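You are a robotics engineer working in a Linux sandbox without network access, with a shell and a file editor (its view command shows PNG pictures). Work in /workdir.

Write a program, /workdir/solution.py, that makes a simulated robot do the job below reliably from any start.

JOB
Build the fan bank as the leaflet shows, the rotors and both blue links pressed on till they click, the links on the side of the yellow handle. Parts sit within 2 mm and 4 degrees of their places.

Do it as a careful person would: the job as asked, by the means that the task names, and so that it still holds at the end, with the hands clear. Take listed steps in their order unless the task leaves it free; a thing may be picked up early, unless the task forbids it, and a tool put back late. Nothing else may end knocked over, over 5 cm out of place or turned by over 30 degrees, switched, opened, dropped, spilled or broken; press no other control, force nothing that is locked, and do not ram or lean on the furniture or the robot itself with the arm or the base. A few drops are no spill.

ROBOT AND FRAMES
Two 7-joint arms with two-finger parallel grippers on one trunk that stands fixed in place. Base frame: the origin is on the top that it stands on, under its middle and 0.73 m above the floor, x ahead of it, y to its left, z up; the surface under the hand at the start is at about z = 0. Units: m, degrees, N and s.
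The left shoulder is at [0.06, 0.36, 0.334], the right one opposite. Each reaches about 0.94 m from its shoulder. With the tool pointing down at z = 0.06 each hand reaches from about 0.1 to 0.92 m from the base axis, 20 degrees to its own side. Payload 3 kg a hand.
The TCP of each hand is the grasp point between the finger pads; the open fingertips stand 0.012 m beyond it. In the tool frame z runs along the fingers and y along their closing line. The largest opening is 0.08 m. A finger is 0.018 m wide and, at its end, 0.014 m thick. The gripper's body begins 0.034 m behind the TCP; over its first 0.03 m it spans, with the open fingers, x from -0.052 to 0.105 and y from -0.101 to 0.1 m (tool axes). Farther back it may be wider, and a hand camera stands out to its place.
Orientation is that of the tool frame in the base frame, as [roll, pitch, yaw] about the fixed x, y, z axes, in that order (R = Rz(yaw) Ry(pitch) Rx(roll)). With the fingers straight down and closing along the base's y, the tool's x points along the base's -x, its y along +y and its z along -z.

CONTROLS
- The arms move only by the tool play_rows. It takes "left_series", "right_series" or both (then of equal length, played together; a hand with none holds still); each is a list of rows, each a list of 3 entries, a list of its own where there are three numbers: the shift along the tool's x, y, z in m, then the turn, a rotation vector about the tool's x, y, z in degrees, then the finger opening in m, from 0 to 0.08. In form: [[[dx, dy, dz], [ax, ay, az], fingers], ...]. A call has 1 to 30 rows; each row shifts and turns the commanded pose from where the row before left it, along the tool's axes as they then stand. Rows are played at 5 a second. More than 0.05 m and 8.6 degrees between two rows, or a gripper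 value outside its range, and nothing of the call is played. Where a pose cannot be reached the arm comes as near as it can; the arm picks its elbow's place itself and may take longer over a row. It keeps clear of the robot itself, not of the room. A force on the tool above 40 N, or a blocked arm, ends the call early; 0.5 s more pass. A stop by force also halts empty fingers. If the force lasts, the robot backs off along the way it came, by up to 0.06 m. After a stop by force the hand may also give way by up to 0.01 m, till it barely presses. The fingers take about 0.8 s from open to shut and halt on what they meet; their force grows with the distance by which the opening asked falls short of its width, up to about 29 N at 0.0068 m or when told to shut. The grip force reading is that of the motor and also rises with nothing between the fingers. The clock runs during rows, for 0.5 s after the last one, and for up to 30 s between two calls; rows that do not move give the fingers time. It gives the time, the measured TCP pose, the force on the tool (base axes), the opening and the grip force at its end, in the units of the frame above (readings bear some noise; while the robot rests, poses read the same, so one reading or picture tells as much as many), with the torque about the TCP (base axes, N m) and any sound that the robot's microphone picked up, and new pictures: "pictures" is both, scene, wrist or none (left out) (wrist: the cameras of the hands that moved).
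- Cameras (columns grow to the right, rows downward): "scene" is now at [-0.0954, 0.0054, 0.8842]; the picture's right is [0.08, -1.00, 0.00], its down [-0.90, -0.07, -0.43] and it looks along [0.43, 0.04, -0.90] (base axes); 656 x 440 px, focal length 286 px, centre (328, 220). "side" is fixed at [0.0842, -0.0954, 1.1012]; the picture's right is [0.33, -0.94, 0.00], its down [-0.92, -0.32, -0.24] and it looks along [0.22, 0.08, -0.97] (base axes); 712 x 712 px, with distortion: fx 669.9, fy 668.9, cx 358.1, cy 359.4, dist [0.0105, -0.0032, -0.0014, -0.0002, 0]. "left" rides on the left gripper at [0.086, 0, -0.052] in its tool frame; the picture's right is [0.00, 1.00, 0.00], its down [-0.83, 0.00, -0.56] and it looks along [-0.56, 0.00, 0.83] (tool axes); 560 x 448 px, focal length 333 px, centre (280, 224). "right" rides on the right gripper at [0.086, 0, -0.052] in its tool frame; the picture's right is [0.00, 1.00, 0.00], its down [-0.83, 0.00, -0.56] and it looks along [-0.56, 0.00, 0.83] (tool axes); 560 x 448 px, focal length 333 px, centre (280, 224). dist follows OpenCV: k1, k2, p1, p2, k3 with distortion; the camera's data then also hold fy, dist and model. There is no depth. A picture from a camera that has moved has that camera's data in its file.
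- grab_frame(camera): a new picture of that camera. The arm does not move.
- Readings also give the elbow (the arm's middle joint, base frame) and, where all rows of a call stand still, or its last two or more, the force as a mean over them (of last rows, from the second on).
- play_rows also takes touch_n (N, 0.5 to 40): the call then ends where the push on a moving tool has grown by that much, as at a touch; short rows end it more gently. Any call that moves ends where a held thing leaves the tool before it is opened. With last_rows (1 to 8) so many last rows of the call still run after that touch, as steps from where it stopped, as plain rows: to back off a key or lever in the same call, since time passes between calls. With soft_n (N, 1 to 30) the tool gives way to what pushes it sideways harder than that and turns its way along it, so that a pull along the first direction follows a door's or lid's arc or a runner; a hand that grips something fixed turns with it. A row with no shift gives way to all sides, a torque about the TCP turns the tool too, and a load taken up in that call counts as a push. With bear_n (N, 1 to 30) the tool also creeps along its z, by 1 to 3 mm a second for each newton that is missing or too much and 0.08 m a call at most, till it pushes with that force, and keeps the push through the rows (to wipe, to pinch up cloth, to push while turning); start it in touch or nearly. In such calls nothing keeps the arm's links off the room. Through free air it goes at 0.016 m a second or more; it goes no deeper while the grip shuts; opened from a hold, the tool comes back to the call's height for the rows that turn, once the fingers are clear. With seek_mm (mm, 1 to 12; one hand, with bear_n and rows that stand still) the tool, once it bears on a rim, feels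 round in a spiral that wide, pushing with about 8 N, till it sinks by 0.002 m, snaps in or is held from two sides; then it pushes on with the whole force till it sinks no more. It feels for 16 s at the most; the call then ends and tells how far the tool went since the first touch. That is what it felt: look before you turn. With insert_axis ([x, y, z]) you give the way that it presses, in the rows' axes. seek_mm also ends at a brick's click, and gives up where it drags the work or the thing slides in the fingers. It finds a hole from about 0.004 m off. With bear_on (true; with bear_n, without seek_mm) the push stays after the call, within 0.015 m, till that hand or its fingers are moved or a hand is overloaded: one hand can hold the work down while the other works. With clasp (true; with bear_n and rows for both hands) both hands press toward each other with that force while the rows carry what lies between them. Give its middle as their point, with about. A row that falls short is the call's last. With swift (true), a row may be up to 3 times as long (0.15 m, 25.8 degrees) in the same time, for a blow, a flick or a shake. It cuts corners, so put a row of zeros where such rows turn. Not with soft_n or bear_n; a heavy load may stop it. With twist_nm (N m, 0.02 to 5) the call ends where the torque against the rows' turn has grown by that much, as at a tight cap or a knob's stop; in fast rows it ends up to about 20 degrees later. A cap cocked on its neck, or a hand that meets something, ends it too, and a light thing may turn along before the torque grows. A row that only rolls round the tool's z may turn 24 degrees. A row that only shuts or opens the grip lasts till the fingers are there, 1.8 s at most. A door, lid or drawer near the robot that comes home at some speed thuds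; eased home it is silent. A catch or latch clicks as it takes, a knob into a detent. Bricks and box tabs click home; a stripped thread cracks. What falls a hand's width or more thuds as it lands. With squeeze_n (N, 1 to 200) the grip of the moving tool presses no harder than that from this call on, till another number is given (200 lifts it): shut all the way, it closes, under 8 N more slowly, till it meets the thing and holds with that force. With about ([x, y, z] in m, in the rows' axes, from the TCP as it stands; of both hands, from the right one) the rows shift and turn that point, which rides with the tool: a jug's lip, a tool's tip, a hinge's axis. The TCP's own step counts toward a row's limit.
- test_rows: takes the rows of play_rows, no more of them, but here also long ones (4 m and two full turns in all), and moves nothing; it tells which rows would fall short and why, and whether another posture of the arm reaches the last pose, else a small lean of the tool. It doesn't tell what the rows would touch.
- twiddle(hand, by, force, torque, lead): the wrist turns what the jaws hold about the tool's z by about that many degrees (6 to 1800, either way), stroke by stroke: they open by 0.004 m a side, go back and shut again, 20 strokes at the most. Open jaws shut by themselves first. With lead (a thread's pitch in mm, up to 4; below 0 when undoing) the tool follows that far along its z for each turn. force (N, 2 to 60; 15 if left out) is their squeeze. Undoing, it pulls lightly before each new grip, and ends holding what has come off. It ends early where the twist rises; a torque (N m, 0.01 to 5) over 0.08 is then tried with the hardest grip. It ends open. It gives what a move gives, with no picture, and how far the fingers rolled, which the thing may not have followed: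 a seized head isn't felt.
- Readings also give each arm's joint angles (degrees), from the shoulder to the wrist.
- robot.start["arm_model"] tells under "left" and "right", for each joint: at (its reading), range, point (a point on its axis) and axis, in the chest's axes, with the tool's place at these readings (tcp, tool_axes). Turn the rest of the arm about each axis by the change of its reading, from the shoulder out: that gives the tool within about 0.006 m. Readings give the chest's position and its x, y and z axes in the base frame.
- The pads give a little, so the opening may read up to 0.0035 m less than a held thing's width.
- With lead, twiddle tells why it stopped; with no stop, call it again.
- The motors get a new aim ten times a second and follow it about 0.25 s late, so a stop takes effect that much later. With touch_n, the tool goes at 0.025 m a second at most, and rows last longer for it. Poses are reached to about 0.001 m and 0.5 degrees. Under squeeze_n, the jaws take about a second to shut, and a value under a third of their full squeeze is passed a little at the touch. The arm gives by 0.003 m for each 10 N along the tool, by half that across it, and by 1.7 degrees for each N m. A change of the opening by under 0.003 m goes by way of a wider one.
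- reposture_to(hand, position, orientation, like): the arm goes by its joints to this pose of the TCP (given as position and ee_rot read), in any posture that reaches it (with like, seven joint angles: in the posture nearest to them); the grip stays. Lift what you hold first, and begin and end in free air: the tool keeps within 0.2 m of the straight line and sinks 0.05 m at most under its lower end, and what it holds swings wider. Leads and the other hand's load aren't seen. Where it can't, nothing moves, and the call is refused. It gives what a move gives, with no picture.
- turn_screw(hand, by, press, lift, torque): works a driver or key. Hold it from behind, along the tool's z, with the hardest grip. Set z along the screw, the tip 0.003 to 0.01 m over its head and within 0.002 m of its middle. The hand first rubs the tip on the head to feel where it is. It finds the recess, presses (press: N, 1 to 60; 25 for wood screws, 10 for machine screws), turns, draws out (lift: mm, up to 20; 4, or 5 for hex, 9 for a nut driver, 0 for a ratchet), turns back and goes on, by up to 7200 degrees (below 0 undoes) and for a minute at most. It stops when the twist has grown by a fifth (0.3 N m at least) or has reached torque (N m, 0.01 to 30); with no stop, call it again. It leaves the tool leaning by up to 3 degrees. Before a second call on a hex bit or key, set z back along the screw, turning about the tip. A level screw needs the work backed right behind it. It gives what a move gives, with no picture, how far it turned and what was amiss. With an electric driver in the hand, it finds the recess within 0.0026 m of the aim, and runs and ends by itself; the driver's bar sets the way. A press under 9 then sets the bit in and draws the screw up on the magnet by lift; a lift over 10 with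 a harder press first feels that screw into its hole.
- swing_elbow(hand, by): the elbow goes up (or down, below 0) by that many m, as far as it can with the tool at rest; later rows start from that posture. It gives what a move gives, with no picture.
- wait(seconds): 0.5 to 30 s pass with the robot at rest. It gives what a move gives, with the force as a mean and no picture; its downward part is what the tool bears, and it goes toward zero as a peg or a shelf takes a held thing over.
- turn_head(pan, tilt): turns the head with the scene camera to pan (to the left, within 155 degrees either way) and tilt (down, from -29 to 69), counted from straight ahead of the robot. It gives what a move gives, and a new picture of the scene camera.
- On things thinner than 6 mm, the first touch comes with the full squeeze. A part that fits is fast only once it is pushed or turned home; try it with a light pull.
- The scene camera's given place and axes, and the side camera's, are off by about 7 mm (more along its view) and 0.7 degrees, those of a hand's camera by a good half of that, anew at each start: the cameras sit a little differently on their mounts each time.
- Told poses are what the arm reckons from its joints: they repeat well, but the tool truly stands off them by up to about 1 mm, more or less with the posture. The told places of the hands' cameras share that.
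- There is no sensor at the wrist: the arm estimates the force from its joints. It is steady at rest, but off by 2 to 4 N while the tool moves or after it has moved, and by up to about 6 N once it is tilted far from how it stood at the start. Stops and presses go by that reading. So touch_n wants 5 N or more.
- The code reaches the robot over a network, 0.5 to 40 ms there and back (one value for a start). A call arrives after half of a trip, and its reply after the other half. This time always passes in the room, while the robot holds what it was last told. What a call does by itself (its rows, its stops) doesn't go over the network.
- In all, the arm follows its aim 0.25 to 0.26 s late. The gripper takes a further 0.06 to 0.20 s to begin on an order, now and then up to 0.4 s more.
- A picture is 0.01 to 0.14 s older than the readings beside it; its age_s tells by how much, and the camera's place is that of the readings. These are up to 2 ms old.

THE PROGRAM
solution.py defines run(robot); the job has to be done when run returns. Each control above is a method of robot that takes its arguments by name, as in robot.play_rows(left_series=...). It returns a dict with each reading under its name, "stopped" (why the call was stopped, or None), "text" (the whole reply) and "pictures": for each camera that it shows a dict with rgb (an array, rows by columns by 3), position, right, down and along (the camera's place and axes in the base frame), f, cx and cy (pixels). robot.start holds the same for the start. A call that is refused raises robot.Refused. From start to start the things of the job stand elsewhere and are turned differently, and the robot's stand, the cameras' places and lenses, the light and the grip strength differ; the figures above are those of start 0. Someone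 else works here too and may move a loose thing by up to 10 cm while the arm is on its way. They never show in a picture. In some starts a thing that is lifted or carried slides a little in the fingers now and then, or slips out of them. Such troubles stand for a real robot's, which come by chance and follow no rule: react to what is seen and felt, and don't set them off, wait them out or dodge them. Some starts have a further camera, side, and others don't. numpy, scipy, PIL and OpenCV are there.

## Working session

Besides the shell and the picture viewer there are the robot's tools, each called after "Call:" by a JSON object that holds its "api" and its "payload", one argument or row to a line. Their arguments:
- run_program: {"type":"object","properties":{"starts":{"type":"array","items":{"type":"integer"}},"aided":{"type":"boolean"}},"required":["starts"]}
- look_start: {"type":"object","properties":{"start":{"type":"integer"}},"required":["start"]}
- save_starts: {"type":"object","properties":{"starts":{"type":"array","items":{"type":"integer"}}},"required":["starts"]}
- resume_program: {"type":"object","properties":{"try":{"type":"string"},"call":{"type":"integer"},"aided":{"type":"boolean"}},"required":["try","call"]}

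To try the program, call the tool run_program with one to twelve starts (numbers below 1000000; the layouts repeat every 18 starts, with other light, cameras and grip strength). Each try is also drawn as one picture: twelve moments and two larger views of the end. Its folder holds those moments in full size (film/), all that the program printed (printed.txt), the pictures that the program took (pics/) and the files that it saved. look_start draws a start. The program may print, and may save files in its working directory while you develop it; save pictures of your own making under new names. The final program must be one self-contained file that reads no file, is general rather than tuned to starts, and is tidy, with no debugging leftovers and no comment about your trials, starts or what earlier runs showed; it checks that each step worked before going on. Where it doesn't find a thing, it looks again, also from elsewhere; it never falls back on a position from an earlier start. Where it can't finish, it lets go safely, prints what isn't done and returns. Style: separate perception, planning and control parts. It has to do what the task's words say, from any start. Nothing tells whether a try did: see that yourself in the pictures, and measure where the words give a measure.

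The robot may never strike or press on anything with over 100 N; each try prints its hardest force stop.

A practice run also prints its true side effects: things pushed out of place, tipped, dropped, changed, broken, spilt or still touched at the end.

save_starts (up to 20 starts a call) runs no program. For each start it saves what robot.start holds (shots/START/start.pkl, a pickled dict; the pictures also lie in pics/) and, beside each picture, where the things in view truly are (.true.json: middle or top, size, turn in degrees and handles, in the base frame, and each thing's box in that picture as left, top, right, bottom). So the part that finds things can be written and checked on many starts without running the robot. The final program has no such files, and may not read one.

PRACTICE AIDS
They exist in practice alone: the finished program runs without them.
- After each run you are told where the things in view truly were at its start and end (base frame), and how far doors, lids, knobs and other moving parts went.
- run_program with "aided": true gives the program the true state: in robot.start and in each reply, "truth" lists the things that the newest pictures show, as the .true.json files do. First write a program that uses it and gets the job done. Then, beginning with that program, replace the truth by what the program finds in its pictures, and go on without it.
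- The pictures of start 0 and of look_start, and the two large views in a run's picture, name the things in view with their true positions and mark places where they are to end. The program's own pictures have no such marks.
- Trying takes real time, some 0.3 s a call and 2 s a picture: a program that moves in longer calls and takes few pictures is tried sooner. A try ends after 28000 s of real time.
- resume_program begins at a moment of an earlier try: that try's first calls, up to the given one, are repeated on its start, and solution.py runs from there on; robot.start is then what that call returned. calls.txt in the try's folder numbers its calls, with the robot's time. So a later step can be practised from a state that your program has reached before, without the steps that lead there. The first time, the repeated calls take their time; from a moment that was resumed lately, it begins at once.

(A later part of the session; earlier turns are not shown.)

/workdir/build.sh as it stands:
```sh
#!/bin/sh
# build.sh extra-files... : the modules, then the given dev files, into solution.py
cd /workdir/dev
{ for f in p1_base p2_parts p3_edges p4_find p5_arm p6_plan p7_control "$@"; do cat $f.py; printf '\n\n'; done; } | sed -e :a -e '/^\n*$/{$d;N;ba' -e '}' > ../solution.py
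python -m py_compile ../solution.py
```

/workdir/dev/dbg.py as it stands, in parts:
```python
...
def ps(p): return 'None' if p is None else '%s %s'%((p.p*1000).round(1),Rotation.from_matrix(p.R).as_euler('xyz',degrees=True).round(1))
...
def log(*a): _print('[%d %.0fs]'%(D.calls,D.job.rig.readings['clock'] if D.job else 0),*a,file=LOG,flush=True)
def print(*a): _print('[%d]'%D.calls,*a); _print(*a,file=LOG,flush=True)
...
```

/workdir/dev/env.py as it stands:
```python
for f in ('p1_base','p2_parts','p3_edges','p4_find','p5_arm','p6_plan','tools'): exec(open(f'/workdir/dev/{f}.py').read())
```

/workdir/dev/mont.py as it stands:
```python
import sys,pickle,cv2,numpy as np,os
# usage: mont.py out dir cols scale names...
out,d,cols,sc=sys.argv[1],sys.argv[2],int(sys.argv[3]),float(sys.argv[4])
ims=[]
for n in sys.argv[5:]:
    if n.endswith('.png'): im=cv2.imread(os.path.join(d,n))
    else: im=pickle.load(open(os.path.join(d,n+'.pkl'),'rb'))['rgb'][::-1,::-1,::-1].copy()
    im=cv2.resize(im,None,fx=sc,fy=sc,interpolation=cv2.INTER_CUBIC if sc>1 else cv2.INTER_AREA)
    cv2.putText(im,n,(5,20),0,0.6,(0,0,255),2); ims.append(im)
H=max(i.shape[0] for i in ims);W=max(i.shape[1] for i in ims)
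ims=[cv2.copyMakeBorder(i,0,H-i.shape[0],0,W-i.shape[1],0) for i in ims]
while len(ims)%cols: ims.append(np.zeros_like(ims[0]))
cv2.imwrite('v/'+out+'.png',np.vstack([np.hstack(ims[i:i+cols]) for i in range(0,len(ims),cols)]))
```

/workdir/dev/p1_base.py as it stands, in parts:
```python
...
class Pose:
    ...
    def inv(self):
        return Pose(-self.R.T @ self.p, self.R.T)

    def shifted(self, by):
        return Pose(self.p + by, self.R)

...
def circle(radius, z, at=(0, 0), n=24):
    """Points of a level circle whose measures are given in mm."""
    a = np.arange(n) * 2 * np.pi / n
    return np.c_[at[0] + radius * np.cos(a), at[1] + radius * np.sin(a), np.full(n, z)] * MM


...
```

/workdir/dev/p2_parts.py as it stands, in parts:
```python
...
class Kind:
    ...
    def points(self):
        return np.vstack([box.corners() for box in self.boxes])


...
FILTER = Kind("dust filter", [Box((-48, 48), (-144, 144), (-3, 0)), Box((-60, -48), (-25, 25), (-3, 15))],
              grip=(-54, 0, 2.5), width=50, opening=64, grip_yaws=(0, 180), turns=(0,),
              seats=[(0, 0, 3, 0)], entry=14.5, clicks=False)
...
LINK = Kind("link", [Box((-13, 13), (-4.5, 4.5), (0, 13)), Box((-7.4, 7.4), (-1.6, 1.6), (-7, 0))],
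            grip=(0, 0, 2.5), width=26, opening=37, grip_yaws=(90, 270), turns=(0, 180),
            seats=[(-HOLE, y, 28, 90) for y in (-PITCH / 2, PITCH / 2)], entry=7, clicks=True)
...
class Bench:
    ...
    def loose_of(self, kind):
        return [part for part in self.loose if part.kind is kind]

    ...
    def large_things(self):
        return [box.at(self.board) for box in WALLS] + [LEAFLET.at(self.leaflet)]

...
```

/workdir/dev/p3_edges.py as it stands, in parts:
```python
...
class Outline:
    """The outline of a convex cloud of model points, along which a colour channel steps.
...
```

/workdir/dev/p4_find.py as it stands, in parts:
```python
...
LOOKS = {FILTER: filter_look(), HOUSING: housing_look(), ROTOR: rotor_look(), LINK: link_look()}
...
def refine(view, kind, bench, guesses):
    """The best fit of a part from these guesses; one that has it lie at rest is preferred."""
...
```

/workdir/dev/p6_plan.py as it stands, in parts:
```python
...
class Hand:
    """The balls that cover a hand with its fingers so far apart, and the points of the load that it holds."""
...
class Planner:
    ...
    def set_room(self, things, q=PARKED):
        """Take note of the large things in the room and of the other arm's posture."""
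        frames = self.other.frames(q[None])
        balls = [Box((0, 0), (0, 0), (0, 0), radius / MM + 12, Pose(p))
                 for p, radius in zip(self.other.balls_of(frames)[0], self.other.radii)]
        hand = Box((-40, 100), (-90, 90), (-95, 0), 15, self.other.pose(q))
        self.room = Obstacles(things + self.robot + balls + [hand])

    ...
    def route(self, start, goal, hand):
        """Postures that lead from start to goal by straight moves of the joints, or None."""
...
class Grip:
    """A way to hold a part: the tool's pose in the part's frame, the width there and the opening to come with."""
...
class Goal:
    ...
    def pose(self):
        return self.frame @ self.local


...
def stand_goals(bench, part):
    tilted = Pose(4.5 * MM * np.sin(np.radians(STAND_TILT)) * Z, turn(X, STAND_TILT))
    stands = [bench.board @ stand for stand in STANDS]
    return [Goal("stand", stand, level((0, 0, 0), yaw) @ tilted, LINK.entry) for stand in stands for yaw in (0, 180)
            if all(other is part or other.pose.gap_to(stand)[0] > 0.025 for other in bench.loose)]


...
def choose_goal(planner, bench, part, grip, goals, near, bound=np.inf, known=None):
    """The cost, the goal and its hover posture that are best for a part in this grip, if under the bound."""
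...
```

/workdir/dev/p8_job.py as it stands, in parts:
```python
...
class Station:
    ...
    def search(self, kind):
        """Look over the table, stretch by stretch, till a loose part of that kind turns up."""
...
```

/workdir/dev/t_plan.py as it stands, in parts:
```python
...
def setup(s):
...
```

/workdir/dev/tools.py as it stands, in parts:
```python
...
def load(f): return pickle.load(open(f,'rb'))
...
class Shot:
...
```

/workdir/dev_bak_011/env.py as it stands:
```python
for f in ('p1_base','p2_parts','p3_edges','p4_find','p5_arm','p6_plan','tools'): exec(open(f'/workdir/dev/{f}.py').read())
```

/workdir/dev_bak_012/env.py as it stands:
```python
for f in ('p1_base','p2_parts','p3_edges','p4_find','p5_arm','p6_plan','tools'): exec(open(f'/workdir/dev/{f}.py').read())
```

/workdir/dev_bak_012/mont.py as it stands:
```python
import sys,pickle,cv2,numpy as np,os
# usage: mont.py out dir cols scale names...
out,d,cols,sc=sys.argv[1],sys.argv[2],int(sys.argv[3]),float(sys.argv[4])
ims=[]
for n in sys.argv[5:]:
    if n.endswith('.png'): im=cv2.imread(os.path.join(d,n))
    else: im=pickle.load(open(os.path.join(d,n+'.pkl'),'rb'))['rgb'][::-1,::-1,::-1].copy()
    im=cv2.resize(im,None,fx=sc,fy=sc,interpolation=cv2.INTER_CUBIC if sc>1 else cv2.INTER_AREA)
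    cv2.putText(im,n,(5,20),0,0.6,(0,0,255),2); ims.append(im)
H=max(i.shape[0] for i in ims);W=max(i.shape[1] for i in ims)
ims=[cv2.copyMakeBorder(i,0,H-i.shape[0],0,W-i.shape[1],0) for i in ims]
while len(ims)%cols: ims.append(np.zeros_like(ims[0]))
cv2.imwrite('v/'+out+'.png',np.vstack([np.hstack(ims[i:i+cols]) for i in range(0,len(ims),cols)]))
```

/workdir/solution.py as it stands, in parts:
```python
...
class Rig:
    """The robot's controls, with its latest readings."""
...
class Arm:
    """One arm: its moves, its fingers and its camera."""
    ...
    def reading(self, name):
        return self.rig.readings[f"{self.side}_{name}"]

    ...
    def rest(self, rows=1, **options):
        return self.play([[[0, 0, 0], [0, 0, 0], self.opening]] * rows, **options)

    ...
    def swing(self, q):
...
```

View /workdir/runs/014_start119/film.png

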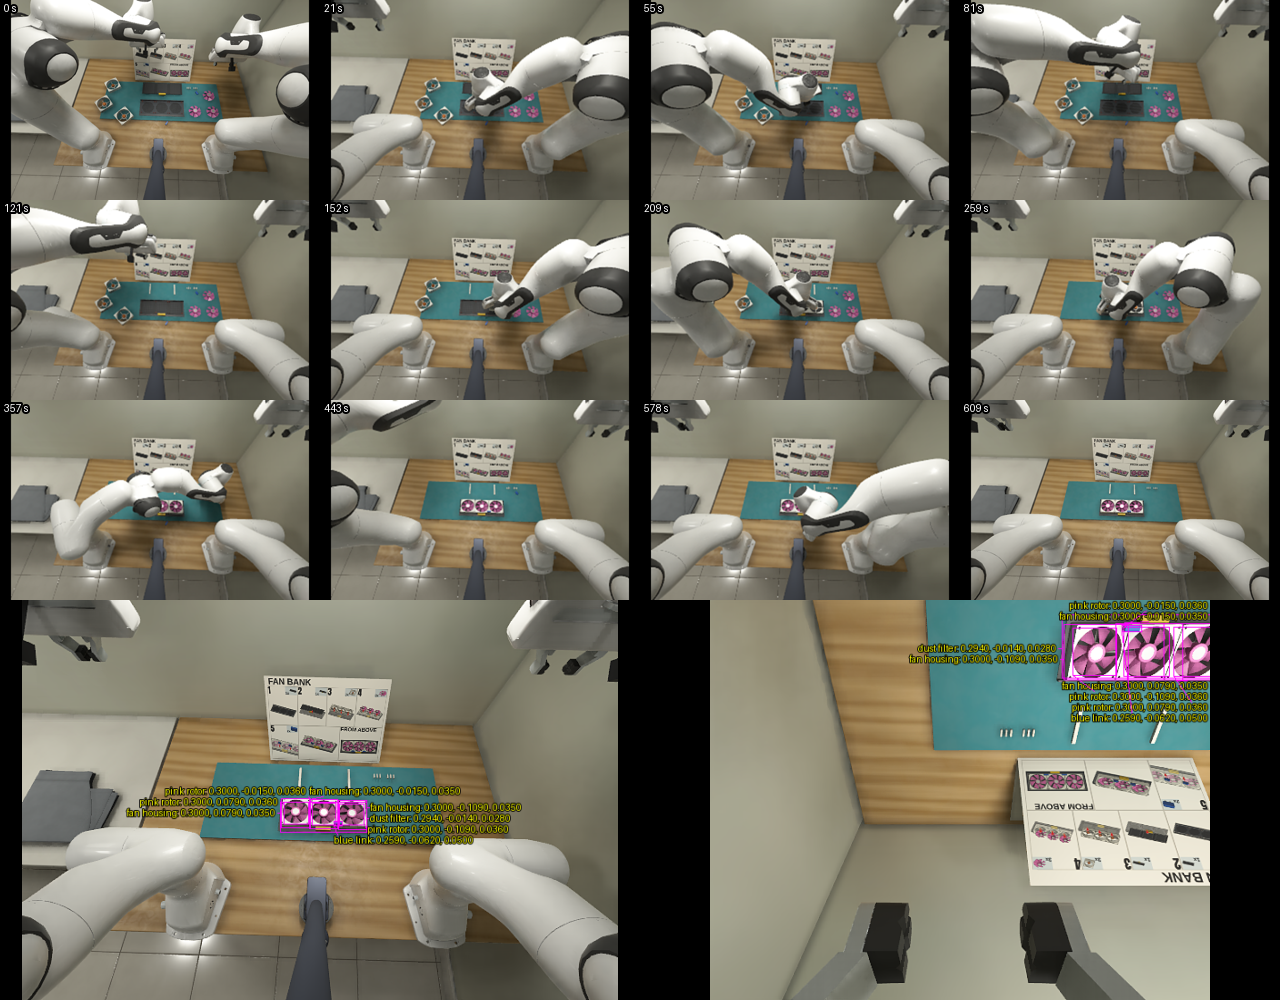

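```bash
cd /workdir && sed -n 394,406p runs/014_start119/calls.txt | cut -c1-420; python - <<'E'
exec(open('/workdir/dev/env.py').read())
for n in (66,67):
    s=Shot('014_start119',n); print(n,ps(s.tool),np.degrees(s.d['q']).round(),[ (t['name'],t['centre']) for t in s.d['truth'] or [] if 'link' in t['name']])
E
```

```text
394 459.3 s play_rows
395 460.6 s play_rows
396 462.6 s play_rows
397 462.6 s grab_frame
398 464.5 s reposture_to
399 466.1 s reposture_to
400 467.9 s reposture_to
401 469.0 s play_rows
402 471.0 s reposture_to
403 472.5 s reposture_to
404 473.2 s play_rows
405 473.3 s grab_frame
406 474.8 s reposture_to
66 [ 420.7 -262.4   92.5] [-179.8  -44.7  -59.6] [  37.   48.   20.   93. -127.    5.  -70.] [('blue link', [0.259, -0.062, 0.05]), ('blue link', [0.424, -0.27, 0.08])]
67 [ 460.5 -260.5  211.6] [179.9 -16.8 165.4] [53. 55.  3. 50.  8. 88. 39.] [('blue link', [0.259, -0.062, 0.05]), ('blue link', [0.654, -0.161, 0.008])]
```

```bash
cd /workdir && sed -n 1,32p runs/014_start111/log.txt | cut -c1-230; echo ...; grep -n -B8 -A8 "no way to take" runs/014_start111/log.txt | cut -c1-230; echo; grep -n -B4 -A4 "link is not where" runs/014_start111/log.txt runs/014_start117/log.txt runs/014_start118/log.txt | cut -c1-230;  grep -B8 -A12 "stopped 14" runs/014_start110/log.txt | cut -c1-200; grep -B5 -A5 "40 N" runs/014_start113/log.txt | cut -c1-200
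```

```text
[28 30s] calib 5 mount [4.1 0.4 0.6] [-0.1  0.1  0.4] carrier [299.8 -15.   19. ] [-0.  -0.  -0.3]
[32 34s] v6 stock F(443,-39,25/t0) R(404,-350,33/t0) R(279,-359,33/t0) R(279,-240,33/t0) L(501,-266,13/t0) L(491,-307,20/t0)
[54 62s] calib 5 mount [ 0.7 -3.2  1.4] [-0.  -0.   0.1] carrier [299.9 -14.8  19. ] [-0.  -0.  -0.2]
[58 66s] v12 stock F(443,-39,25/t0) R(404,-350,33/t0) R(279,-359,33/t0) R(279,-240,33/t0) L(501,-266,13/t0) L(491,-307,20/t0) F(557,-54,16/t0) H(475,278,38/t0) H(284,212,38/t0)
[61 72s] v13 stock R(404,-350,33/t0) R(279,-359,33/t0) F(557,-54,16/t0) H(475,278,38/t0) H(284,212,38/t0) F(442,-39,26/t0) R(279,-240,33/t0) R(486,249,33/t0) L(506,-263,18/t90) L(492,-302,21/t0)
[61 72s] PLAN dust filter [442.3 -39.6  26. ] [ -0.    0.1 177.8] left cost 2.4 lean 28 open 64 seat [ 45  27  -4 124 -67  17 -78]
[66 80s]   v14 measure dust filter None None 0.49 
the dust filter is not where it was seen
[70 84s] v15 stock R(404,-350,33/t0) R(279,-359,33/t0) H(475,278,38/t0) H(284,212,38/t0) R(279,-240,33/t0) R(486,249,33/t0) L(492,-302,21/t0) F(442,-38,25/t0) L(494,-268,18/t89)
[70 84s] PLAN dust filter [442.8 -38.7  26. ] [ -0.   -0.  177.7] left cost 2.2 lean 27 open 64 seat [ 44  27  -3 124 -67  17 -78]
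[73 90s]   v16 measure dust filter None None 0.49 
the dust filter is not where it was seen
[76 93s] v17 stock R(404,-350,33/t0) R(279,-359,33/t0) H(475,278,38/t0) H(284,212,38/t0) R(279,-240,33/t0) R(486,249,33/t0) L(492,-302,21/t0) L(494,-268,18/t89) F(442,-38,26/t0)
[76 93s] PLAN dust filter [442.7 -38.8  26. ] [ -0.   -0.  177.7] left cost 2.2 lean 27 open 64 seat [ 44  27  -3 124 -67  17 -78]
[79 98s]   v18 measure dust filter None None 0.46 
the dust filter is not where it was seen
[82 102s] v19 stock R(404,-350,33/t0) R(279,-359,33/t0) H(475,278,38/t0) H(284,212,38/t0) R(279,-240,33/t0) R(486,249,33/t0) L(492,-302,21/t0) L(494,-268,18/t89) F(442,-38,26/t0)
[82 102s] PLAN dust filter [442.9 -38.8  26. ] [ -0.   -0.  177.8] left cost 2.2 lean 27 open 64 seat [ 44  27  -3 124 -67  17 -78]
[85 107s]   v20 measure dust filter None None 0.44 
the dust filter is not where it was seen
[89 111s] v21 stock R(404,-350,33/t0) R(279,-359,33/t0) H(475,278,38/t0) H(284,212,38/t0) R(279,-240,33/t0) R(486,249,33/t0) L(492,-302,21/t0) L(494,-268,18/t89) F(442,-38,25/t0)
[89 111s] PLAN dust filter [443.  -38.9  25.9] [ -0.1  -0.  177.7] left cost 2.2 lean 27 open 64 seat [ 44  27  -3 124 -67  17 -78]
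[92 117s]   v22 measure dust filter None None 0.47 
the dust filter is not where it was seen
[96 121s] v23 stock R(404,-350,33/t0) R(279,-359,33/t0) H(475,278,38/t0) H(284,212,38/t0) R(279,-240,33/t0) R(486,249,33/t0) L(492,-302,21/t0) F(442,-38,26/t0) L(505,-262,18/t89)
[96 121s] PLAN dust filter [442.6 -38.8  26. ] [ -0.    0.  177.7] left cost 1.9 lean 20 open 64 seat [ 25  28  16 123 -57  23 -92]
[100 127s]   v24 measure dust filter [443.2 -38.7  25.9] [  0.   -0.  177.8] d[ 0.6  0.1 -0.1] [-0.   0.   0.1] 0.69   TRUE [449. -39.  32.] y88.0 t0
[105 132s]     sink to 58.8 F7 left 0.0 F [-2.1 -0.8  1.9]
[106 132s]   v25 measure dust filter [443.4 -38.8  26. ] [ -0.    0.  177.8] d[ 0.2 -0.1  0. ] [ 0.  -0.1  0. ] 0.67   TRUE [449. -39.  32.] y88.0 t0
[107 135s]     sink to 42.9 F7 left 0.7 F [-1.6 -0.8  1.3]
[108 136s]     grasp True 49.4 31.8
[110 138s]   v26 hold d[-0.   0.  -0.3] [ 0.  0. -0.] 0.98
...
61-[180 217s]     sink to 56.0 F7 left -0.6 F [ 0.2 -0.6 -1.7]
62-[181 217s]   v38 hold d[-0. -0. -0.] [ 0. -0. -0.] 0.97
63-[181 217s]   v38 carrier d[ 0.1 -0.1  0. ] [-0.   0.  -0.1] 0.92
64-[187 224s]     sink to 35.9 F7 left 4.3 F [-0.3 -0.1  0.5]
65-[187 224s]     pressed housing left -0.8 d[-0.2 -0.3 -0.8] [0.1 0.  0. ]
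66-[190 227s]   v39 carrier d[-0.7 -0.3 -0.4] [0.1 0.2 0.1] 0.87
67-[190 227s]   v39 measure housing [ 299.1 -109.4   47. ] [ 0.   0.2 -0.3] d[-0.1  0.   0. ] [-0.1  0.1 -0. ] 0.90   TRUE [ 300. -109.   35.] y180.0 t0
68-[190 227s]   SEATED housing 0
69:there is no way to take the housing
70-[195 235s] v40 stock R(404,-350,33/t0) R(279,-359,33/t0) R(279,-240,33/t0) L(492,-302,21/t0) L(505,-262,18/t89) H(475,279,38/t0) H(314,433,31/t10)
71-[195 235s] PLAN housing [314.  433.6  31.9] [-10.3  -0.1  -0. ] left cost 1.5 lean 24 open 37 seat [-25  -3   4 164  17  45  -8]
72-[204 248s]   v41 measure housing [313.8 432.1  32.6] [-10.    0.2   0.1] d[-0.2 -1.5  0.7] [0.3 0.3 0.1] 0.91   TRUE [314. 430.  20.] y-90.0 t10
73-[209 253s]     sink to 63.6 F7 left 0.8 F [ 0.5  0.4 -0.8]
74-[210 253s]   v42 measure housing [313.8 432.2  32.6] [-10.4   0.2   0.1] d[-0.   0.1 -0. ] [-0.4 -0.   0. ] 0.91   TRUE [314. 430.  20.] y-90.0 t10
75-[215 260s]     sink to 27.5 F7 left -0.4 F [-0.4  0.2  0.1]
76-[216 261s]     grasp True 23.0 31.8
77-[218 263s]   v43 hold d[-0.   0.1 -0. ] [-0.1 -0.   0. ] 0.94

runs/014_start111/log.txt-189-[453 510s]   v83 carrier d[-0.2  0.  -0.1] [-0.1  0.  -0.1] 0.78
runs/014_start111/log.txt-190-[453 510s]   v83 measure link [258.2 -61.4  47. ] [ 0.   0.  91.5] d[-0.4 -0.3  0.3] [0.1 0.  2. ] 0.81   TRUE [258. -62.  50.] y90.0 t0
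runs/014_start111/log.txt-191-[453 510s]   SEATED link 0
runs/014_start111/log.txt-192-[459 518s] v84 stock L(434,-290,18/t90)
runs/014_start111/log.txt:193:the link is not where it was seen
runs/014_start111/log.txt-194-[465 526s] v85 stock L(434,-290,18/t90)
runs/014_start111/log.txt-195-[468 529s] v86 stock L(433,-290,18/t90)
runs/014_start111/log.txt-196-[468 529s] PLAN link [ 434.  -290.2   18.5] [90.   0.  84.2] left cost 2.3 lean 0 open 37 spot [58 55  2 71 -2 55 55]
runs/014_start111/log.txt-197-[472 537s]   v87 measure link [ 434.6 -290.4   18.5] [90.   0.  84.2] d[ 0.6 -0.2 -0. ] [-0. -0. -0.] 0.96   TRUE [ 438. -291.   19.] y85.0 t90
--
runs/014_start117/log.txt-170-[433 483s]   SEATED link 0
runs/014_start117/log.txt-171-[439 491s] v74 stock L(493,-388,18/t90)
runs/014_start117/log.txt-172-[439 491s] PLAN link [ 493.6 -388.8   18.5] [ 90.    0.  159.1] right cost 3.4 lean -32 open 37 stand [ 86  61 -72 137  42  51  91]
runs/014_start117/log.txt-173-[448 506s]   v75 measure link None None 0.42 
runs/014_start117/log.txt:174:the link is not where it was seen
runs/014_start117/log.txt-175-[452 511s] v76 stock L(446,-338,18/t90)
runs/014_start117/log.txt-176-[455 514s] v77 stock L(445,-338,18/t90)
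runs/014_start117/log.txt-177-[455 514s] PLAN link [ 445.8 -338.3   18.5] [ 90.    0.  159.6] left cost 2.9 lean 45 open 37 stand [40 56 23 80 44 29 82]
runs/014_start117/log.txt-178-[463 527s]   v78 measure link [ 446.2 -338.2   18.5] [ 90.    0.  159.8] d[ 0.3  0.1 -0. ] [ 0.  -0.   0.2] 0.91   TRUE [ 448. -336.   19.] y160.0 t90
--
runs/014_start118/log.txt-129-[334 398s] PLAN link [ 328.2 -320.7   18.5] [  90.     0.  -156.2] left cost 2.0 lean 45 open 37 stand [  52   47   13   91 -129    4  -61]
runs/014_start118/log.txt-130-[341 408s]   v57 measure link [ 328.3 -320.6   18.5] [  90.    0. -156.] d[ 0.1  0.1 -0. ] [0.  0.  0.1] 0.94   TRUE [ 327. -318.   19.] y-156.0 t90
runs/014_start118/log.txt-131-[346 414s]     sink to 41.4 F7 left 0.0 F [ 0.2  3.7 -0.2]
runs/014_start118/log.txt-132-[347 414s]   v58 measure link None None 0.00 
runs/014_start118/log.txt:133:the link is not where it was seen
runs/014_start118/log.txt-134-[353 422s] v59 stock L(287,-375,18/t90) L(478,-367,6/t0)
runs/014_start118/log.txt-135-[357 428s] v60 stock L(478,-367,6/t0) L(287,-375,18/t90)
runs/014_start118/log.txt-136-[357 428s] PLAN link [ 287.  -376.    18.5] [  90.     0.  -157.6] left cost 3.0 lean 45 open 37 stand [  64   51    3   84 -109    0  -74]
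runs/014_start118/log.txt-137-[363 436s]   v61 measure link [ 287.2 -375.5   18.5] [  90.    -0.  -157.5] d[ 0.2  0.5 -0. ] [0.  0.  0.1] 0.93   TRUE [ 286. -373.   19.] y-157.0 t90
[288 331s]     grasp True 30.5 27.3
[290 333s]   v52 hold d[ 0. -0.  0.] [-0.  0.  0.] 0.84
[295 339s]   v53 hold d[ 0. -0.  0.] [-0.  0.  0.] 0.84
[295 339s]   v53 carrier d[ 0.5  0.1 -0.2] [ 0.   0.2 -0.3] 0.85
[300 344s]     sink to 77.9 F7 left -0.3 F [-0.3  1.8  0.6]
[301 344s]   v54 hold d[0. 0. 0.] [ 0.1 -0.  -0. ] 0.82
[301 344s]   v54 carrier d[ 0.   0.3 -0. ] [-0.  -0.1  0.1] 0.84
[307 351s]     sink to 48.3 F7 left 18.7 F [0.7 0.3 2. ]
the rotor stopped 14 mm over its seat
[309 353s]   v55 hold None 0.17
[312 355s]   v56 hold d[-1.   0.1  0.6] [ 0.7  9.6 -0.7] 0.57
[312 355s]   v56 carrier d[-0.1  0.3 -0.2] [-0.   0.2  0.1] 0.78
[317 360s]     sink to 77.8 F7 left 0.4 F [0.6 0.9 0.4]
[318 360s]   v57 hold None 0.45
[318 360s]   v57 carrier d[-0.  -0.1  0. ] [-0.1 -0.1  0. ] 0.76
[323 368s]    ! play_rows heard: snap
[324 369s]     sink to 48.2 F7 left 5.6 F [-0.6  1.1  2. ]
[324 369s]     pressed rotor left 0.5 d[ 1.  -1.   0.5] [-0.2  0.1  0. ]
[327 372s]   v58 carrier d[-0.1  0.3  0.1] [ 0.  -0.   0.1] 0.82
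[327 372s]   v58 measure rotor [250.5 -65.6  46.1] [-0.1 -0.   0.3] d[ 0.4 -0.7  0.1] [-0.  -0.1 -0. ] 0.85   TRUE [250. -64.  36.] y1.0 t0
[327 372s]   SEATED rotor 1
[465 532s]   v76 measure link [ 506.9 -427.3   18.5] [  90.     0.  -147.4] d[ 0.2  0.1 -0. ] [ 0.  -0.   0.1] 0.91   TRUE [ 505. -425.   19.] y-147.0 t90
[470 536s]     sink to 29.1 F7 left -0.4 F [ 0.1  1.1 -0.1]
[471 537s]     grasp True 25.3 25.5
[473 539s]   v77 hold d[-0.3 -0.1 -0.5] [-0.2 -0.6  0.6] 0.96
[476 542s]   v78 hold d[ 0.1  0.  -0.1] [ 0.3 -1.3 -0.3] 0.98
[481 551s]    ! play_rows stopped in row 27 (right hand): the force on the tool passed its limit at 40 N (the readings are from after the stop); the commanded pose is now the measured one
[482 552s]     sink to 23.3 F7 left 5.3 F [-1.2 -0.6  4.3]
[487 558s] v79 stock L(380,-405,18/t90)
[487 558s] PLAN link [ 380.8 -405.2   18.5] [  90.     0.  -179.4] left cost 1.6 lean 45 open 37 stand [62 58 11 77 62 10 96]
[495 570s]   v80 measure link [ 380.3 -405.5   18.5] [  90.     0.  -179.3] d[-0.5 -0.3 -0. ] [ 0.  -0.   0.1] 0.82   TRUE [ 381. -402.   19.] y-179.0 t90
[500 575s]     sink to 41.3 F7 left -0.1 F [-2.1 -0.1 -1.6]
```

```bash
cd /workdir && cat > dev/t_x.py <<'E'
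__name__='x'
exec(open('/workdir/dev/t_plan.py').read())
exec(open('/workdir/dev/p4_find.py').read())
s=Shot('014_start119',66); bench,arms=setup(11); a=arms[0]; b=s.bench
a.planner.set_room(b.large_things())
held=Grip(s.load.pose.inv(),0.026,0.037,0)
c,g,q=choose_goal(a.planner,b,s.load,held,stand_goals(b,s.load),s.d['q'])
print(c,np.degrees(q).round())
hand=Hand(0.025,s.load.pose(LINK.points()))
way=a.planner.route(s.d['q'],q,hand); st=s.d['q']
for e in way:
    for qq in np.linspace(st,e,12): print(np.degrees(qq).round(),(a.planner.chain.pose(qq).p*1000).round())
    st=e; print()
E
python dev/t_x.py; python dev/t_m.py 014_start111 14 24 25; python dev/mont.py b runs/014_start111 3 1 v006 v012 v013 2>&1 | tail -1
```

```text
0.6255304797690625 [ 82.  48. -25.  93. -22.  30.  84.]
[  37.   48.   20.   93. -127.    5.  -70.] [ 420. -263.   92.]
[  39.   48.   18.   93. -122.    6.  -63.] [ 419. -269.   93.]
[  41.   47.   17.   93. -118.    7.  -57.] [ 418. -274.   94.]
[  43.   47.   15.   92. -113.    8.  -50.] [ 418. -280.   95.]
[  45.   47.   13.   92. -108.    8.  -44.] [ 417. -285.   96.]
[  46.   47.   12.   92. -104.    9.  -37.] [ 417. -290.   98.]
[ 48.  47.  10.  92. -99.  10. -31.] [ 417. -294.  100.]
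[ 50.  46.   8.  92. -95.  11. -24.] [ 416. -299.  102.]
[ 52.  46.   7.  92. -90.  12. -18.] [ 416. -303.  104.]
[ 54.  46.   5.  92. -86.  12. -11.] [ 416. -306.  107.]
[ 56.  46.   3.  92. -81.  13.  -5.] [ 416. -310.  110.]
[ 58.  46.   2.  92. -76.  14.   2.] [ 415. -313.  113.]

[ 58.  46.   2.  92. -76.  14.   2.] [ 415. -313.  113.]
[ 60.  46.  -1.  92. -72.  16.   9.] [ 421. -309.  107.]
[ 62.  46.  -3.  92. -67.  17.  17.] [ 427. -305.  103.]
[ 65.  46.  -6.  92. -62.  18.  24.] [ 432. -300.   99.]
[ 67.  47.  -8.  92. -57.  20.  32.] [ 437. -295.   96.]
[ 69.  47. -11.  92. -52.  21.  39.] [ 441. -290.   94.]
[ 71.  47. -13.  92. -47.  23.  47.] [ 445. -284.   92.]
[ 73.  47. -16.  93. -42.  24.  54.] [ 448. -279.   92.]
[ 76.  48. -18.  93. -37.  26.  62.] [ 451. -274.   92.]
[ 78.  48. -20.  93. -32.  27.  69.] [ 453. -269.   93.]
[ 80.  48. -23.  93. -27.  28.  77.] [ 455. -264.   95.]
[ 82.  48. -25.  93. -22.  30.  84.] [ 455. -260.   97.]

14 dust filter None 0.16 0.3s
24 dust filter [443.2 -38.7  25.9] [  0.   -0.  177.8] 0.69 0.3s
25 dust filter [443.4 -38.8  26. ] [ -0.    0.  177.8] 0.67 0.3s
```

View /workdir/v/a.png

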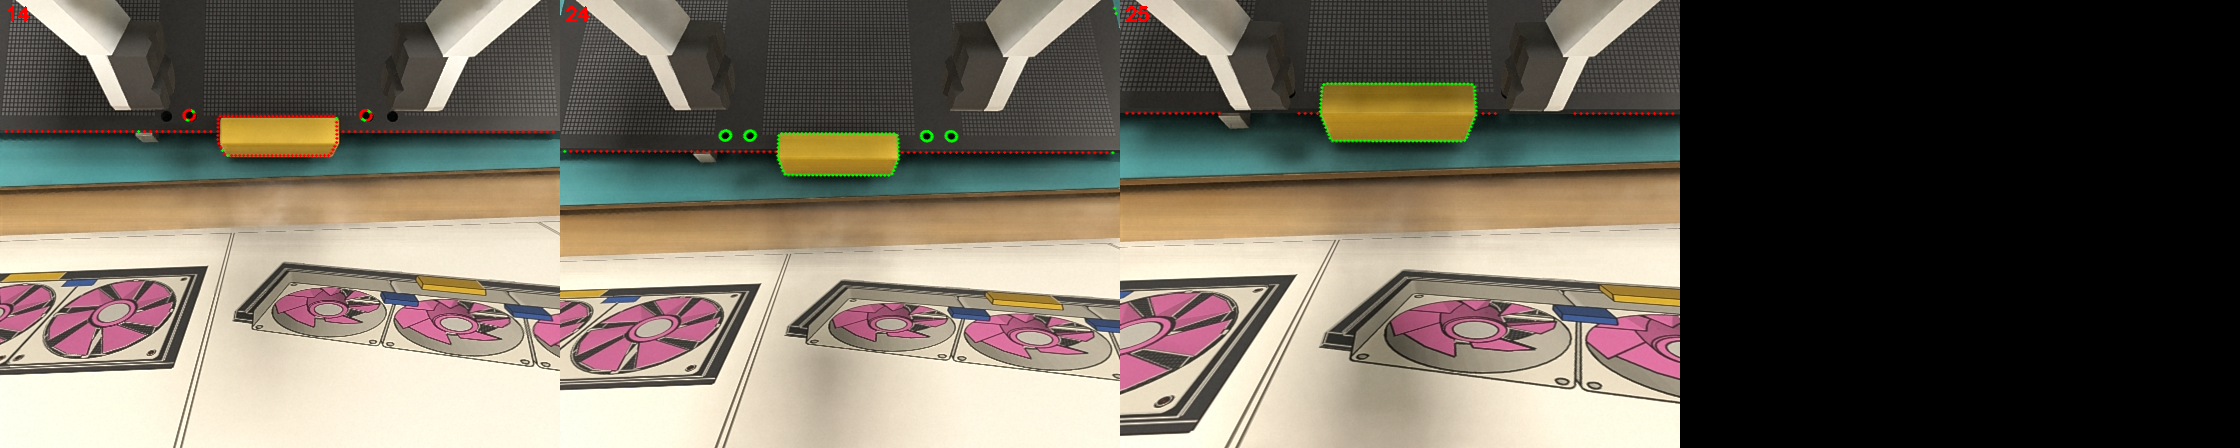

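```bash
cd /workdir && cat > dev/t_slip.py <<'E'
exec(open('/workdir/dev/env.py').read())
import re
for d in sorted(glob.glob('/workdir/runs/01[0-9]_*')+glob.glob('/workdir/runs/0[2-9]*')):
    f=d+'/log.txt' if os.path.exists(d+'/log.txt') else d+'/printed.txt'
    L=open(f).read().splitlines(); R=os.path.basename(d)
    for i,l in enumerate(L):
        m=re.search(r'the (.*) slipped out',l)
        if not m: continue
        vs=[int(x[1]) for x in (re.search(r' v(\d+) ',k) for k in L[:i]) if x]
        if not vs: continue
        n=vs[-1]
        try: a,b=load(d+'/v%03d.pkl'%n),load(d+'/v%03d.pkl'%(n+1))
        except Exception: continue
        nm=m[1].split()[-1]
        f=lambda d:[(np.round(np.array(t['centre'])*1000).astype(int).tolist(),t.get('tilt')) for t in d['truth'] or [] if nm in t['name']]
        A,B=f(a),f(b)
        print(R,n,nm,'tool',(a['tool'][0]*1000).round(),'->',(b['tool'][0]*1000).round(),[x for x in A if x not in B],'->',[x for x in B if x not in A])
E
python dev/t_slip.py
cat > dev/t_x.py <<'E'
exec(open('/workdir/dev/env.py').read())
import re
lk=LOOKS[FILTER]; base=lk.outlines[0]
for d in sorted(glob.glob('/workdir/runs/01[2-4]_*'))[int(sys.argv[1])::2]:
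    R=os.path.basename(d); L=open(d+'/log.txt').read().splitlines()
    for i,l in enumerate(L):
        m=re.search(r'v(\d+) measure dust filter',l)
        if not m or 'SEATED' in L[i+1]: continue
        s=Shot(R,int(m[1])); T=[t for t in s.d['truth'] if 'filter' in t['name']][0]
        p=min(s.bench.loose_of(FILTER),key=lambda p:np.linalg.norm(p.pose.p-T['centre'])); line='%s %s'%(R,m[1])
        for ch in ('g','teal',None):
            lk.outlines[0]=Outline(base.vertices,ch,-1,behind=base.behind,spacing=6)
            f=refine(s.view,FILTER,s.bench,[p.pose]+[p.pose.shifted(x) for x in circle(4,0,n=6)])
            line+=' | %.2f %s %.1f'%(f.share,((f.pose([-.006,0,.006])-T['centre'])*1000).round(1),f.pose.tilt)
        print(line,flush=True)
E
(python dev/t_x.py 0 > /tmp/o0 & python dev/t_x.py 1 > /tmp/o1; wait); sort /tmp/o0 /tmp/o1
```

```text
010_start0 15 filter tool [398. -16.  58.] -> [377. -12. 212.] [([446, -15, 32], 0)] -> [([441, -15, 32], 0)]
011_start1 81 link tool [ 407. -410.   99.] -> [ 390. -400.  212.] [([415, -410, 87], 17)] -> [([413, -410, 25], 0)]
011_start2 57 rotor tool [ 356. -401.   51.] -> [ 390. -377.  209.] [([355, -400, 24], 0)] -> [([278, -407, 24], 0)]
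011_start6 101 link tool [ 345. -541.   91.] -> [ 349. -466.  212.] [([345, -538, 81], 90)] -> [([373, -489, 24], 180)]
011_start6 130 link tool [ 378. -395.   91.] -> [ 438. -347.  208.] [([378, -402, 81], 90)] -> [([446, -399, 19], 90)]
012_start8 34 housing tool [284. 264.  55.] -> [274. 244. 212.] [] -> []
012_start8 37 housing tool [284. 263.  54.] -> [268. 249. 212.] [] -> []
012_start8 73 rotor tool [302. 130. 102.] -> [286. 114. 212.] [([303, 130, 86], 0)] -> [([301, 129, 38], 0)]
013_start11 33 housing tool [312. 382.  58.] -> [292. 386. 212.] [([313, 382, 27], 0)] -> [([314, 382, 27], 0)]
013_start16 21 housing tool [286. 239.  55.] -> [273. 222. 212.] [([287, 238, 27], 0)] -> [([284, 239, 27], 0)]
013_start16 25 housing tool [283. 239.  94.] -> [ 295. -129.  212.] [([284, 239, 88], 0)] -> [([300, -109, 35], 0)]
013_start16 34 housing tool [453. 251.  55.] -> [438. 235. 212.] [([454, 250, 27], 0)] -> [([453, 250, 27], 0)]
013_start16 37 housing tool [451. 251.  55.] -> [436. 238. 212.] [] -> []
014_start108 34 housing tool [350. 384.  95.] -> [334. 397. 212.] [] -> []
014_start109 40 rotor tool [ 230. -391.  103.] -> [ 271. -381.  209.] [] -> []
014_start111 32 housing tool [285. 213.  94.] -> [298.  48. 212.] [([285, 213, 89], 0)] -> [([311, 146, 38], 10)]
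014_start119 66 link tool [ 421. -262.   92.] -> [ 460. -260.  212.] [([424, -270, 80], 90)] -> [([654, -161, 8], 90)]
012_start3 14 | 0.69 [-0.2  0.7 -0.3] 0.2 | 0.76 [-0.2  0.7 -0.3] 0.2 | 0.83 [-0.2  0.7 -0.3] 0.2
012_start3 15 | 0.64 [ 0.3  0.5 -0. ] 0.0 | 0.75 [ 0.3  0.5 -0. ] 0.1 | 0.94 [ 0.3  0.5 -0. ] 0.1
012_start7 14 | 0.68 [ 0.4 -0.6 -0.1] 0.1 | 0.67 [ 0.4 -0.6 -0.1] 0.1 | 0.78 [ 0.3 -0.6 -0.1] 0.1
012_start7 15 | 0.61 [ 0.7 -0.6 -0.9] 0.2 | 0.56 [ 0.9 -0.6 -1.3] 0.4 | 0.80 [-4.7  0.5 12.9] 9.5
012_start8 14 | 0.92 [-0.6  1.  -0.4] 0.0 | 0.86 [-0.6  1.  -0.4] 0.0 | 0.93 [-0.6  1.  -0.4] 0.1
012_start8 15 | 0.74 [-0.9  1.2  0.5] 0.6 | 0.71 [-0.9  1.2  0.5] 0.6 | 0.75 [-0.9  1.2  0.5] 0.6
012_start9 14 | 0.61 [-0.3 -0.3  0.3] 0.2 | 0.69 [ 0.1 -0.3 -0.4] 0.0 | 0.71 [-0.2 -0.3  0.1] 0.1
012_start9 15 | 0.70 [ 0.4  0.  -0.7] 0.1 | 0.71 [ 0.5 -0.  -0.8] 0.2 | 0.70 [ 0.5  0.  -0.7] 0.2
013_start10 14 | 0.73 [ 0.1  0.6 -0.5] 0.1 | 0.71 [ 0.1  0.6 -0.5] 0.1 | 0.80 [ 0.1  0.6 -0.5] 0.1
013_start10 15 | 0.58 [ 0.7  0.8 -1.2] 0.3 | 0.60 [ 0.8  0.7 -1.3] 0.3 | 0.69 [0.9 0.7 5. ] 6.9
013_start11 14 | 0.77 [ 0.8 -0.4 -0.1] 0.1 | 0.72 [ 0.8 -0.4 -0.1] 0.1 | 0.84 [ 0.8 -0.4 -0.1] 0.1
013_start11 15 | 0.76 [ 1.2 -0.2 -1. ] 0.2 | 0.65 [ 1.4 -0.2 -1.4] 0.3 | 0.80 [-4.4  0.9 13. ] 9.6
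013_start12 14 | 0.64 [-0.   0.2 -0.1] 0.1 | 0.65 [-0.   0.2 -0.1] 0.1 | 0.72 [-0.   0.2 -0.1] 0.1
013_start12 15 | 0.65 [ 0.1  0.2 -1.3] 0.3 | 0.59 [ 0.3  0.  -1.6] 0.4 | 0.78 [-5.1  1.8 12. ] 9.3
013_start13 14 | 0.70 [-0.4  0.7 -0.5] 0.1 | 0.70 [-0.3  0.7 -0.5] 0.1 | 0.77 [-0.4  0.7 -0.5] 0.1
013_start13 15 | 0.64 [ 0.3  0.6 -1. ] 0.3 | 0.60 [ 0.6  0.5 -1.5] 0.4 | 0.68 [ 0.3  0.6 -1. ] 0.3
013_start14 14 | 0.69 [-0.3 -0.  -0.6] 0.1 | 0.70 [-0.2 -0.  -0.6] 0.1 | 0.76 [-0.3 -0.  -0.6] 0.2
013_start14 15 | 0.56 [ 0.2  0.1 -1.1] 0.3 | 0.63 [-0.2  0.2 -2. ] 1.8 | 0.66 [ 0.3 -0.3  4.9] 6.8
013_start15 14 | 0.68 [-0.2 -0.3 -0.5] 0.1 | 0.67 [-0.2 -0.3 -0.5] 0.1 | 0.77 [-0.2 -0.3 -0.5] 0.1
013_start15 15 | 0.55 [ 0.4 -0.3 -1.3] 0.4 | 0.58 [-0.1 -0.4 -2. ] 1.8 | 0.79 [-5.3 -1.3 12.6] 9.4
013_start16 14 | 0.64 [-0.3 -0.  -0.8] 0.3 | 0.65 [-0.3 -0.  -0.9] 0.3 | 0.71 [-0.7 -0.  -0.3] 0.3
013_start16 15 | 0.62 [ 0.3  0.1 -1. ] 0.4 | 0.68 [-0.   0.1 -1.9] 1.8 | 0.68 [0.3 0.6 5.1] 6.7
013_start17 14 | 0.79 [-0.3 -0.1 -0.3] 0.1 | 0.71 [-0.2 -0.1 -0.3] 0.0 | 0.80 [-0.3 -0.1 -0.3] 0.1
013_start17 15 | 0.64 [ 0.   0.2 -1.1] 0.3 | 0.64 [ 0.2  0.2 -1.3] 0.4 | 0.72 [ 0.   0.2 -1.1] 0.4
014_start108 14 | 0.71 [ 0.1 -0.2 -0.1] 0.1 | 0.71 [ 0.1 -0.2 -0.1] 0.1 | 0.77 [ 0.1 -0.2 -0.1] 0.1
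014_start108 15 | 0.65 [ 0.6 -0.2 -0.9] 0.3 | 0.63 [ 0.8 -0.2 -1.2] 0.4 | 0.69 [ 0.7 -0.4  5.9] 7.7
014_start109 14 | 0.72 [ 0.   0.4 -0.2] 0.1 | 0.71 [ 0.1  0.4 -0.2] 0.1 | 0.81 [ 0.   0.4 -0.2] 0.1
014_start109 15 | 0.68 [ 0.5  0.1 -0.5] 0.1 | 0.70 [ 0.6  0.1 -0.8] 0.3 | 0.70 [0.7 0.1 5.6] 7.3
014_start110 15 | 0.67 [ 0.  -0.3  0. ] 0.1 | 0.66 [ 0.  -0.3  0. ] 0.1 | 0.79 [ 0.1 -0.3  0. ] 0.1
014_start110 16 | 0.60 [ 0.5 -0.1 -0.9] 0.3 | 0.50 [ 0.8  0.1 -1.4] 0.4 | 0.79 [-5.1  0.8 13.1] 9.5
014_start111 14 | 0.49 [0.4 1.1 0. ] 0.1 | 0.85 [0.  0.1 0. ] 0.1 | 0.90 [-0.   0.1  0. ] 0.0
014_start111 16 | 0.49 [0.4 1.  0. ] 0.1 | 0.84 [ 0.2 -0.   0. ] 0.1 | 0.92 [ 0.2 -0.   0. ] 0.1
014_start111 18 | 0.46 [0.6 0.9 0. ] 0.0 | 0.85 [ 0.3 -0.1 -0. ] 0.0 | 0.97 [ 0.3 -0.1 -0. ] 0.0
014_start111 20 | 0.44 [0.6 1.1 0. ] 0.0 | 0.82 [0.3 0.  0. ] 0.1 | 0.93 [0.2 0.  0. ] 0.1
014_start111 22 | 0.47 [0.7 1.  0. ] 0.0 | 0.85 [ 0.3 -0.1  0. ] 0.1 | 0.95 [ 0.3 -0.1  0. ] 0.1
014_start111 24 | 0.69 [ 0.2  0.1 -0.1] 0.0 | 0.81 [ 0.2  0.  -0.1] 0.0 | 0.96 [ 0.2  0.  -0.1] 0.0
014_start111 25 | 0.67 [ 0.4 -0.1 -0. ] 0.0 | 0.79 [ 0.4 -0.  -0. ] 0.1 | 0.94 [ 0.4 -0.  -0. ] 0.1
014_start112 14 | 0.73 [ 0.7 -0.3 -0.1] 0.1 | 0.73 [ 0.7 -0.3 -0.1] 0.1 | 0.82 [ 0.7 -0.3 -0.1] 0.1
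014_start112 15 | 0.61 [ 1.1 -0.1 -0.7] 0.3 | 0.70 [ 1.1 -0.1 -0.8] 0.3 | 0.72 [1.2 0.5 6. ] 7.7
014_start113 14 | 0.67 [-0.3  0.1 -0.4] 0.1 | 0.67 [-0.3  0.1 -0.4] 0.1 | 0.78 [-0.3  0.1 -0.4] 0.1
014_start113 15 | 0.61 [ 0.   0.1 -0.8] 0.4 | 0.56 [ 0.3  0.1 -1.2] 0.5 | 0.81 [-5.7 -1.4 13.3] 10.1
014_start114 14 | 0.83 [-0.4  0.  -0.3] 0.1 | 0.75 [-0.4  0.  -0.3] 0.1 | 0.82 [-0.3  0.  -0.3] 0.1
014_start114 15 | 0.67 [ 0.3 -0.1 -1.2] 0.4 | 0.71 [ 0.2 -0.1 -1. ] 0.3 | 0.68 [ 0.3 -0.7  5.2] 7.1
014_start115 14 | 0.63 [-0.3 -0.1 -0.3] 0.1 | 0.65 [-0.3 -0.1 -0.3] 0.1 | 0.64 [-0.9 -0.3  0.6] 0.2
014_start115 15 | 0.57 [-0.1 -0.2 -1.1] 0.4 | 0.67 [-0.5 -0.4 -1.8] 1.8 | 0.73 [-5.3 -1.7 11.7] 8.4
014_start116 15 | 0.74 [ 0.   0.3 -0.4] 0.1 | 0.84 [ 0.   0.3 -0.4] 0.1 | 0.89 [ 0.   0.3 -0.4] 0.1
014_start116 16 | 0.65 [-0.5  0.4 -1.1] 0.2 | 0.78 [-0.6  0.4 -1.2] 0.2 | 0.96 [-0.4  0.3 -0.9] 0.1
014_start117 14 | 0.72 [-0.4 -0.1 -0.1] 0.1 | 0.70 [-0.4 -0.1 -0.1] 0.1 | 0.82 [-0.4 -0.1 -0.1] 0.1
014_start117 15 | 0.58 [-0.2 -0.2 -0.9] 0.4 | 0.58 [-0.1 -0.1 -1.2] 0.5 | 0.79 [-6.  -1.5 13.5] 9.8
014_start118 14 | 0.77 [-0.1  0.2 -0.4] 0.1 | 0.73 [-0.   0.2 -0.4] 0.1 | 0.80 [-0.1  0.2 -0.4] 0.1
014_start118 15 | 0.61 [ 0.6  0.1 -1.2] 0.4 | 0.58 [ 0.8  0.1 -1.4] 0.4 | 0.77 [-5.1  1.4 12.8] 9.2
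014_start119 14 | 0.67 [ 0.3  0.7 -0.6] 0.2 | 0.65 [ 0.3  0.7 -0.7] 0.2 | 0.76 [ 0.3  0.7 -0.6] 0.2
014_start119 15 | 0.53 [ 0.9  0.5 -1.7] 0.4 | 0.61 [ 0.4  0.6 -2.4] 2.1 | 0.79 [-4.7  2.  12. ] 9.0
```

```bash
cd /workdir && cp solution.py /tmp/sol_014.py && cat > dev/e8.py <<'E'
import pickle
def run(robot):
    st=pickle.load(open('/workdir/shots/11/start.pkl','rb'))
    rd=dict(st); rd.update(robot.start); robot.start=rd
    rig=Rig(robot); arm=Arm(rig,'left'); arm.opening=0.0
    print(arm.pose.p,arm.width,rig.readings['clock'])
    SQ=None
    if SQ: arm.rest(1,squeeze_n=SQ); print('grip',arm.width,arm.reading('grip_force'))
    way=[np.radians([58,46,2,92,-76,14,2]),np.radians([82,48,-25,93,-22,30,84])]
    for end in way:
        start=arm.joints
        count=int(np.degrees(np.abs(end-start).max())/50+0.99)
        for q in np.linspace(start,end,count+1)[1:]:
            arm.swing(q); print(rig.readings['clock'],arm.pose.p,arm.pose.R[:,2].round(2),arm.width)
    for i in range(12):
        arm.rest(2); print(rig.readings['clock'],arm.width)
E
./build.sh e8
```

```text
(no output)
```

Call:
{"api": "resume_program", "payload": {
  "try": "014_start119",
  "call": 397,
  "aided": true
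}}

```text
start 119: the program ran to its end; ended at 481 s after 16 calls; force stops 0; side effects: fb link1 is still touched; picture: runs/015_start119/film.png
truly, at the start (base frame, m): dust filter middle [0.446, -0.015, 0.032], turned -90.0 degrees; fan housing middle [0.229, 0.234, 0.027], turned -45.0 degrees; fan housing middle [0.313, 0.382, 0.027], turned -50.0 degrees; fan housing middle [0.465, 0.35, 0.027], turned 33.0 degrees; pink rotor middle [0.28, -0.24, 0.024], turned -90.0 degrees; pink rotor middle [0.28, -0.36, 0.024], turned -90.0 degrees; pink rotor middle [0.405, -0.35, 0.024], turned -90.0 degrees; blue link middle [0.192, -0.049, 0.01], turned -30.0 degrees; blue link middle [0.426, -0.27, 0.019], turned -149.0 degrees; fan leaflet middle [0.63, -0.015, 0.133], turned -90.0 degrees; teal work board middle [0.36, -0.015, 0.012], turned -90.0 degrees; fan carrier middle [0.296, -0.015, 0.024], turned -90.0 degrees
truly, at the end (base frame, m): dust filter middle [0.294, -0.014, 0.028], turned -90.0 degrees; fan housing middle [0.3, -0.109, 0.035], turned -180.0 degrees; fan housing middle [0.3, 0.079, 0.035], turned -90.0 degrees; fan housing middle [0.3, -0.015, 0.035], turned 0.0 degrees; pink rotor middle [0.3, -0.109, 0.036], turned -60.0 degrees; pink rotor middle [0.3, -0.015, 0.036], turned -33.0 degrees; pink rotor middle [0.3, 0.079, 0.036], turned -90.0 degrees; blue link middle [0.259, -0.062, 0.05], turned -90.0 degrees; blue link middle [0.462, -0.263, 0.088], turned 89.0 degrees; teal work board middle [0.36, -0.015, 0.012], turned -90.0 degrees; fan carrier middle [0.296, -0.015, 0.024], turned -90.0 degrees; fan leaflet middle [0.63, -0.015, 0.133], turned -90.0 degrees
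[ 0.4206 -0.2625  0.0924] 0.025 462.6
464.6 [ 0.4145 -0.2923  0.0957] [ 0.44 -0.52 -0.74] 0.025
466.4 [ 0.4116 -0.313   0.1062] [ 0.49 -0.41 -0.76] 0.025
468.1 [ 0.4403 -0.2873  0.091 ] [ 0.56 -0.19 -0.81] 0.0248
469.9 [ 0.4522 -0.2618  0.1001] [ 0.53 -0.   -0.85] 0.0248
470.8 0.0248
471.8 0.0248
472.7 0.0248
473.6 0.0248
474.6 0.0248
475.6 0.0248
476.5 0.0248
477.4 0.0248
478.4 0.0248
479.3 0.0248
480.3 0.0248
481.2 0.0248
```

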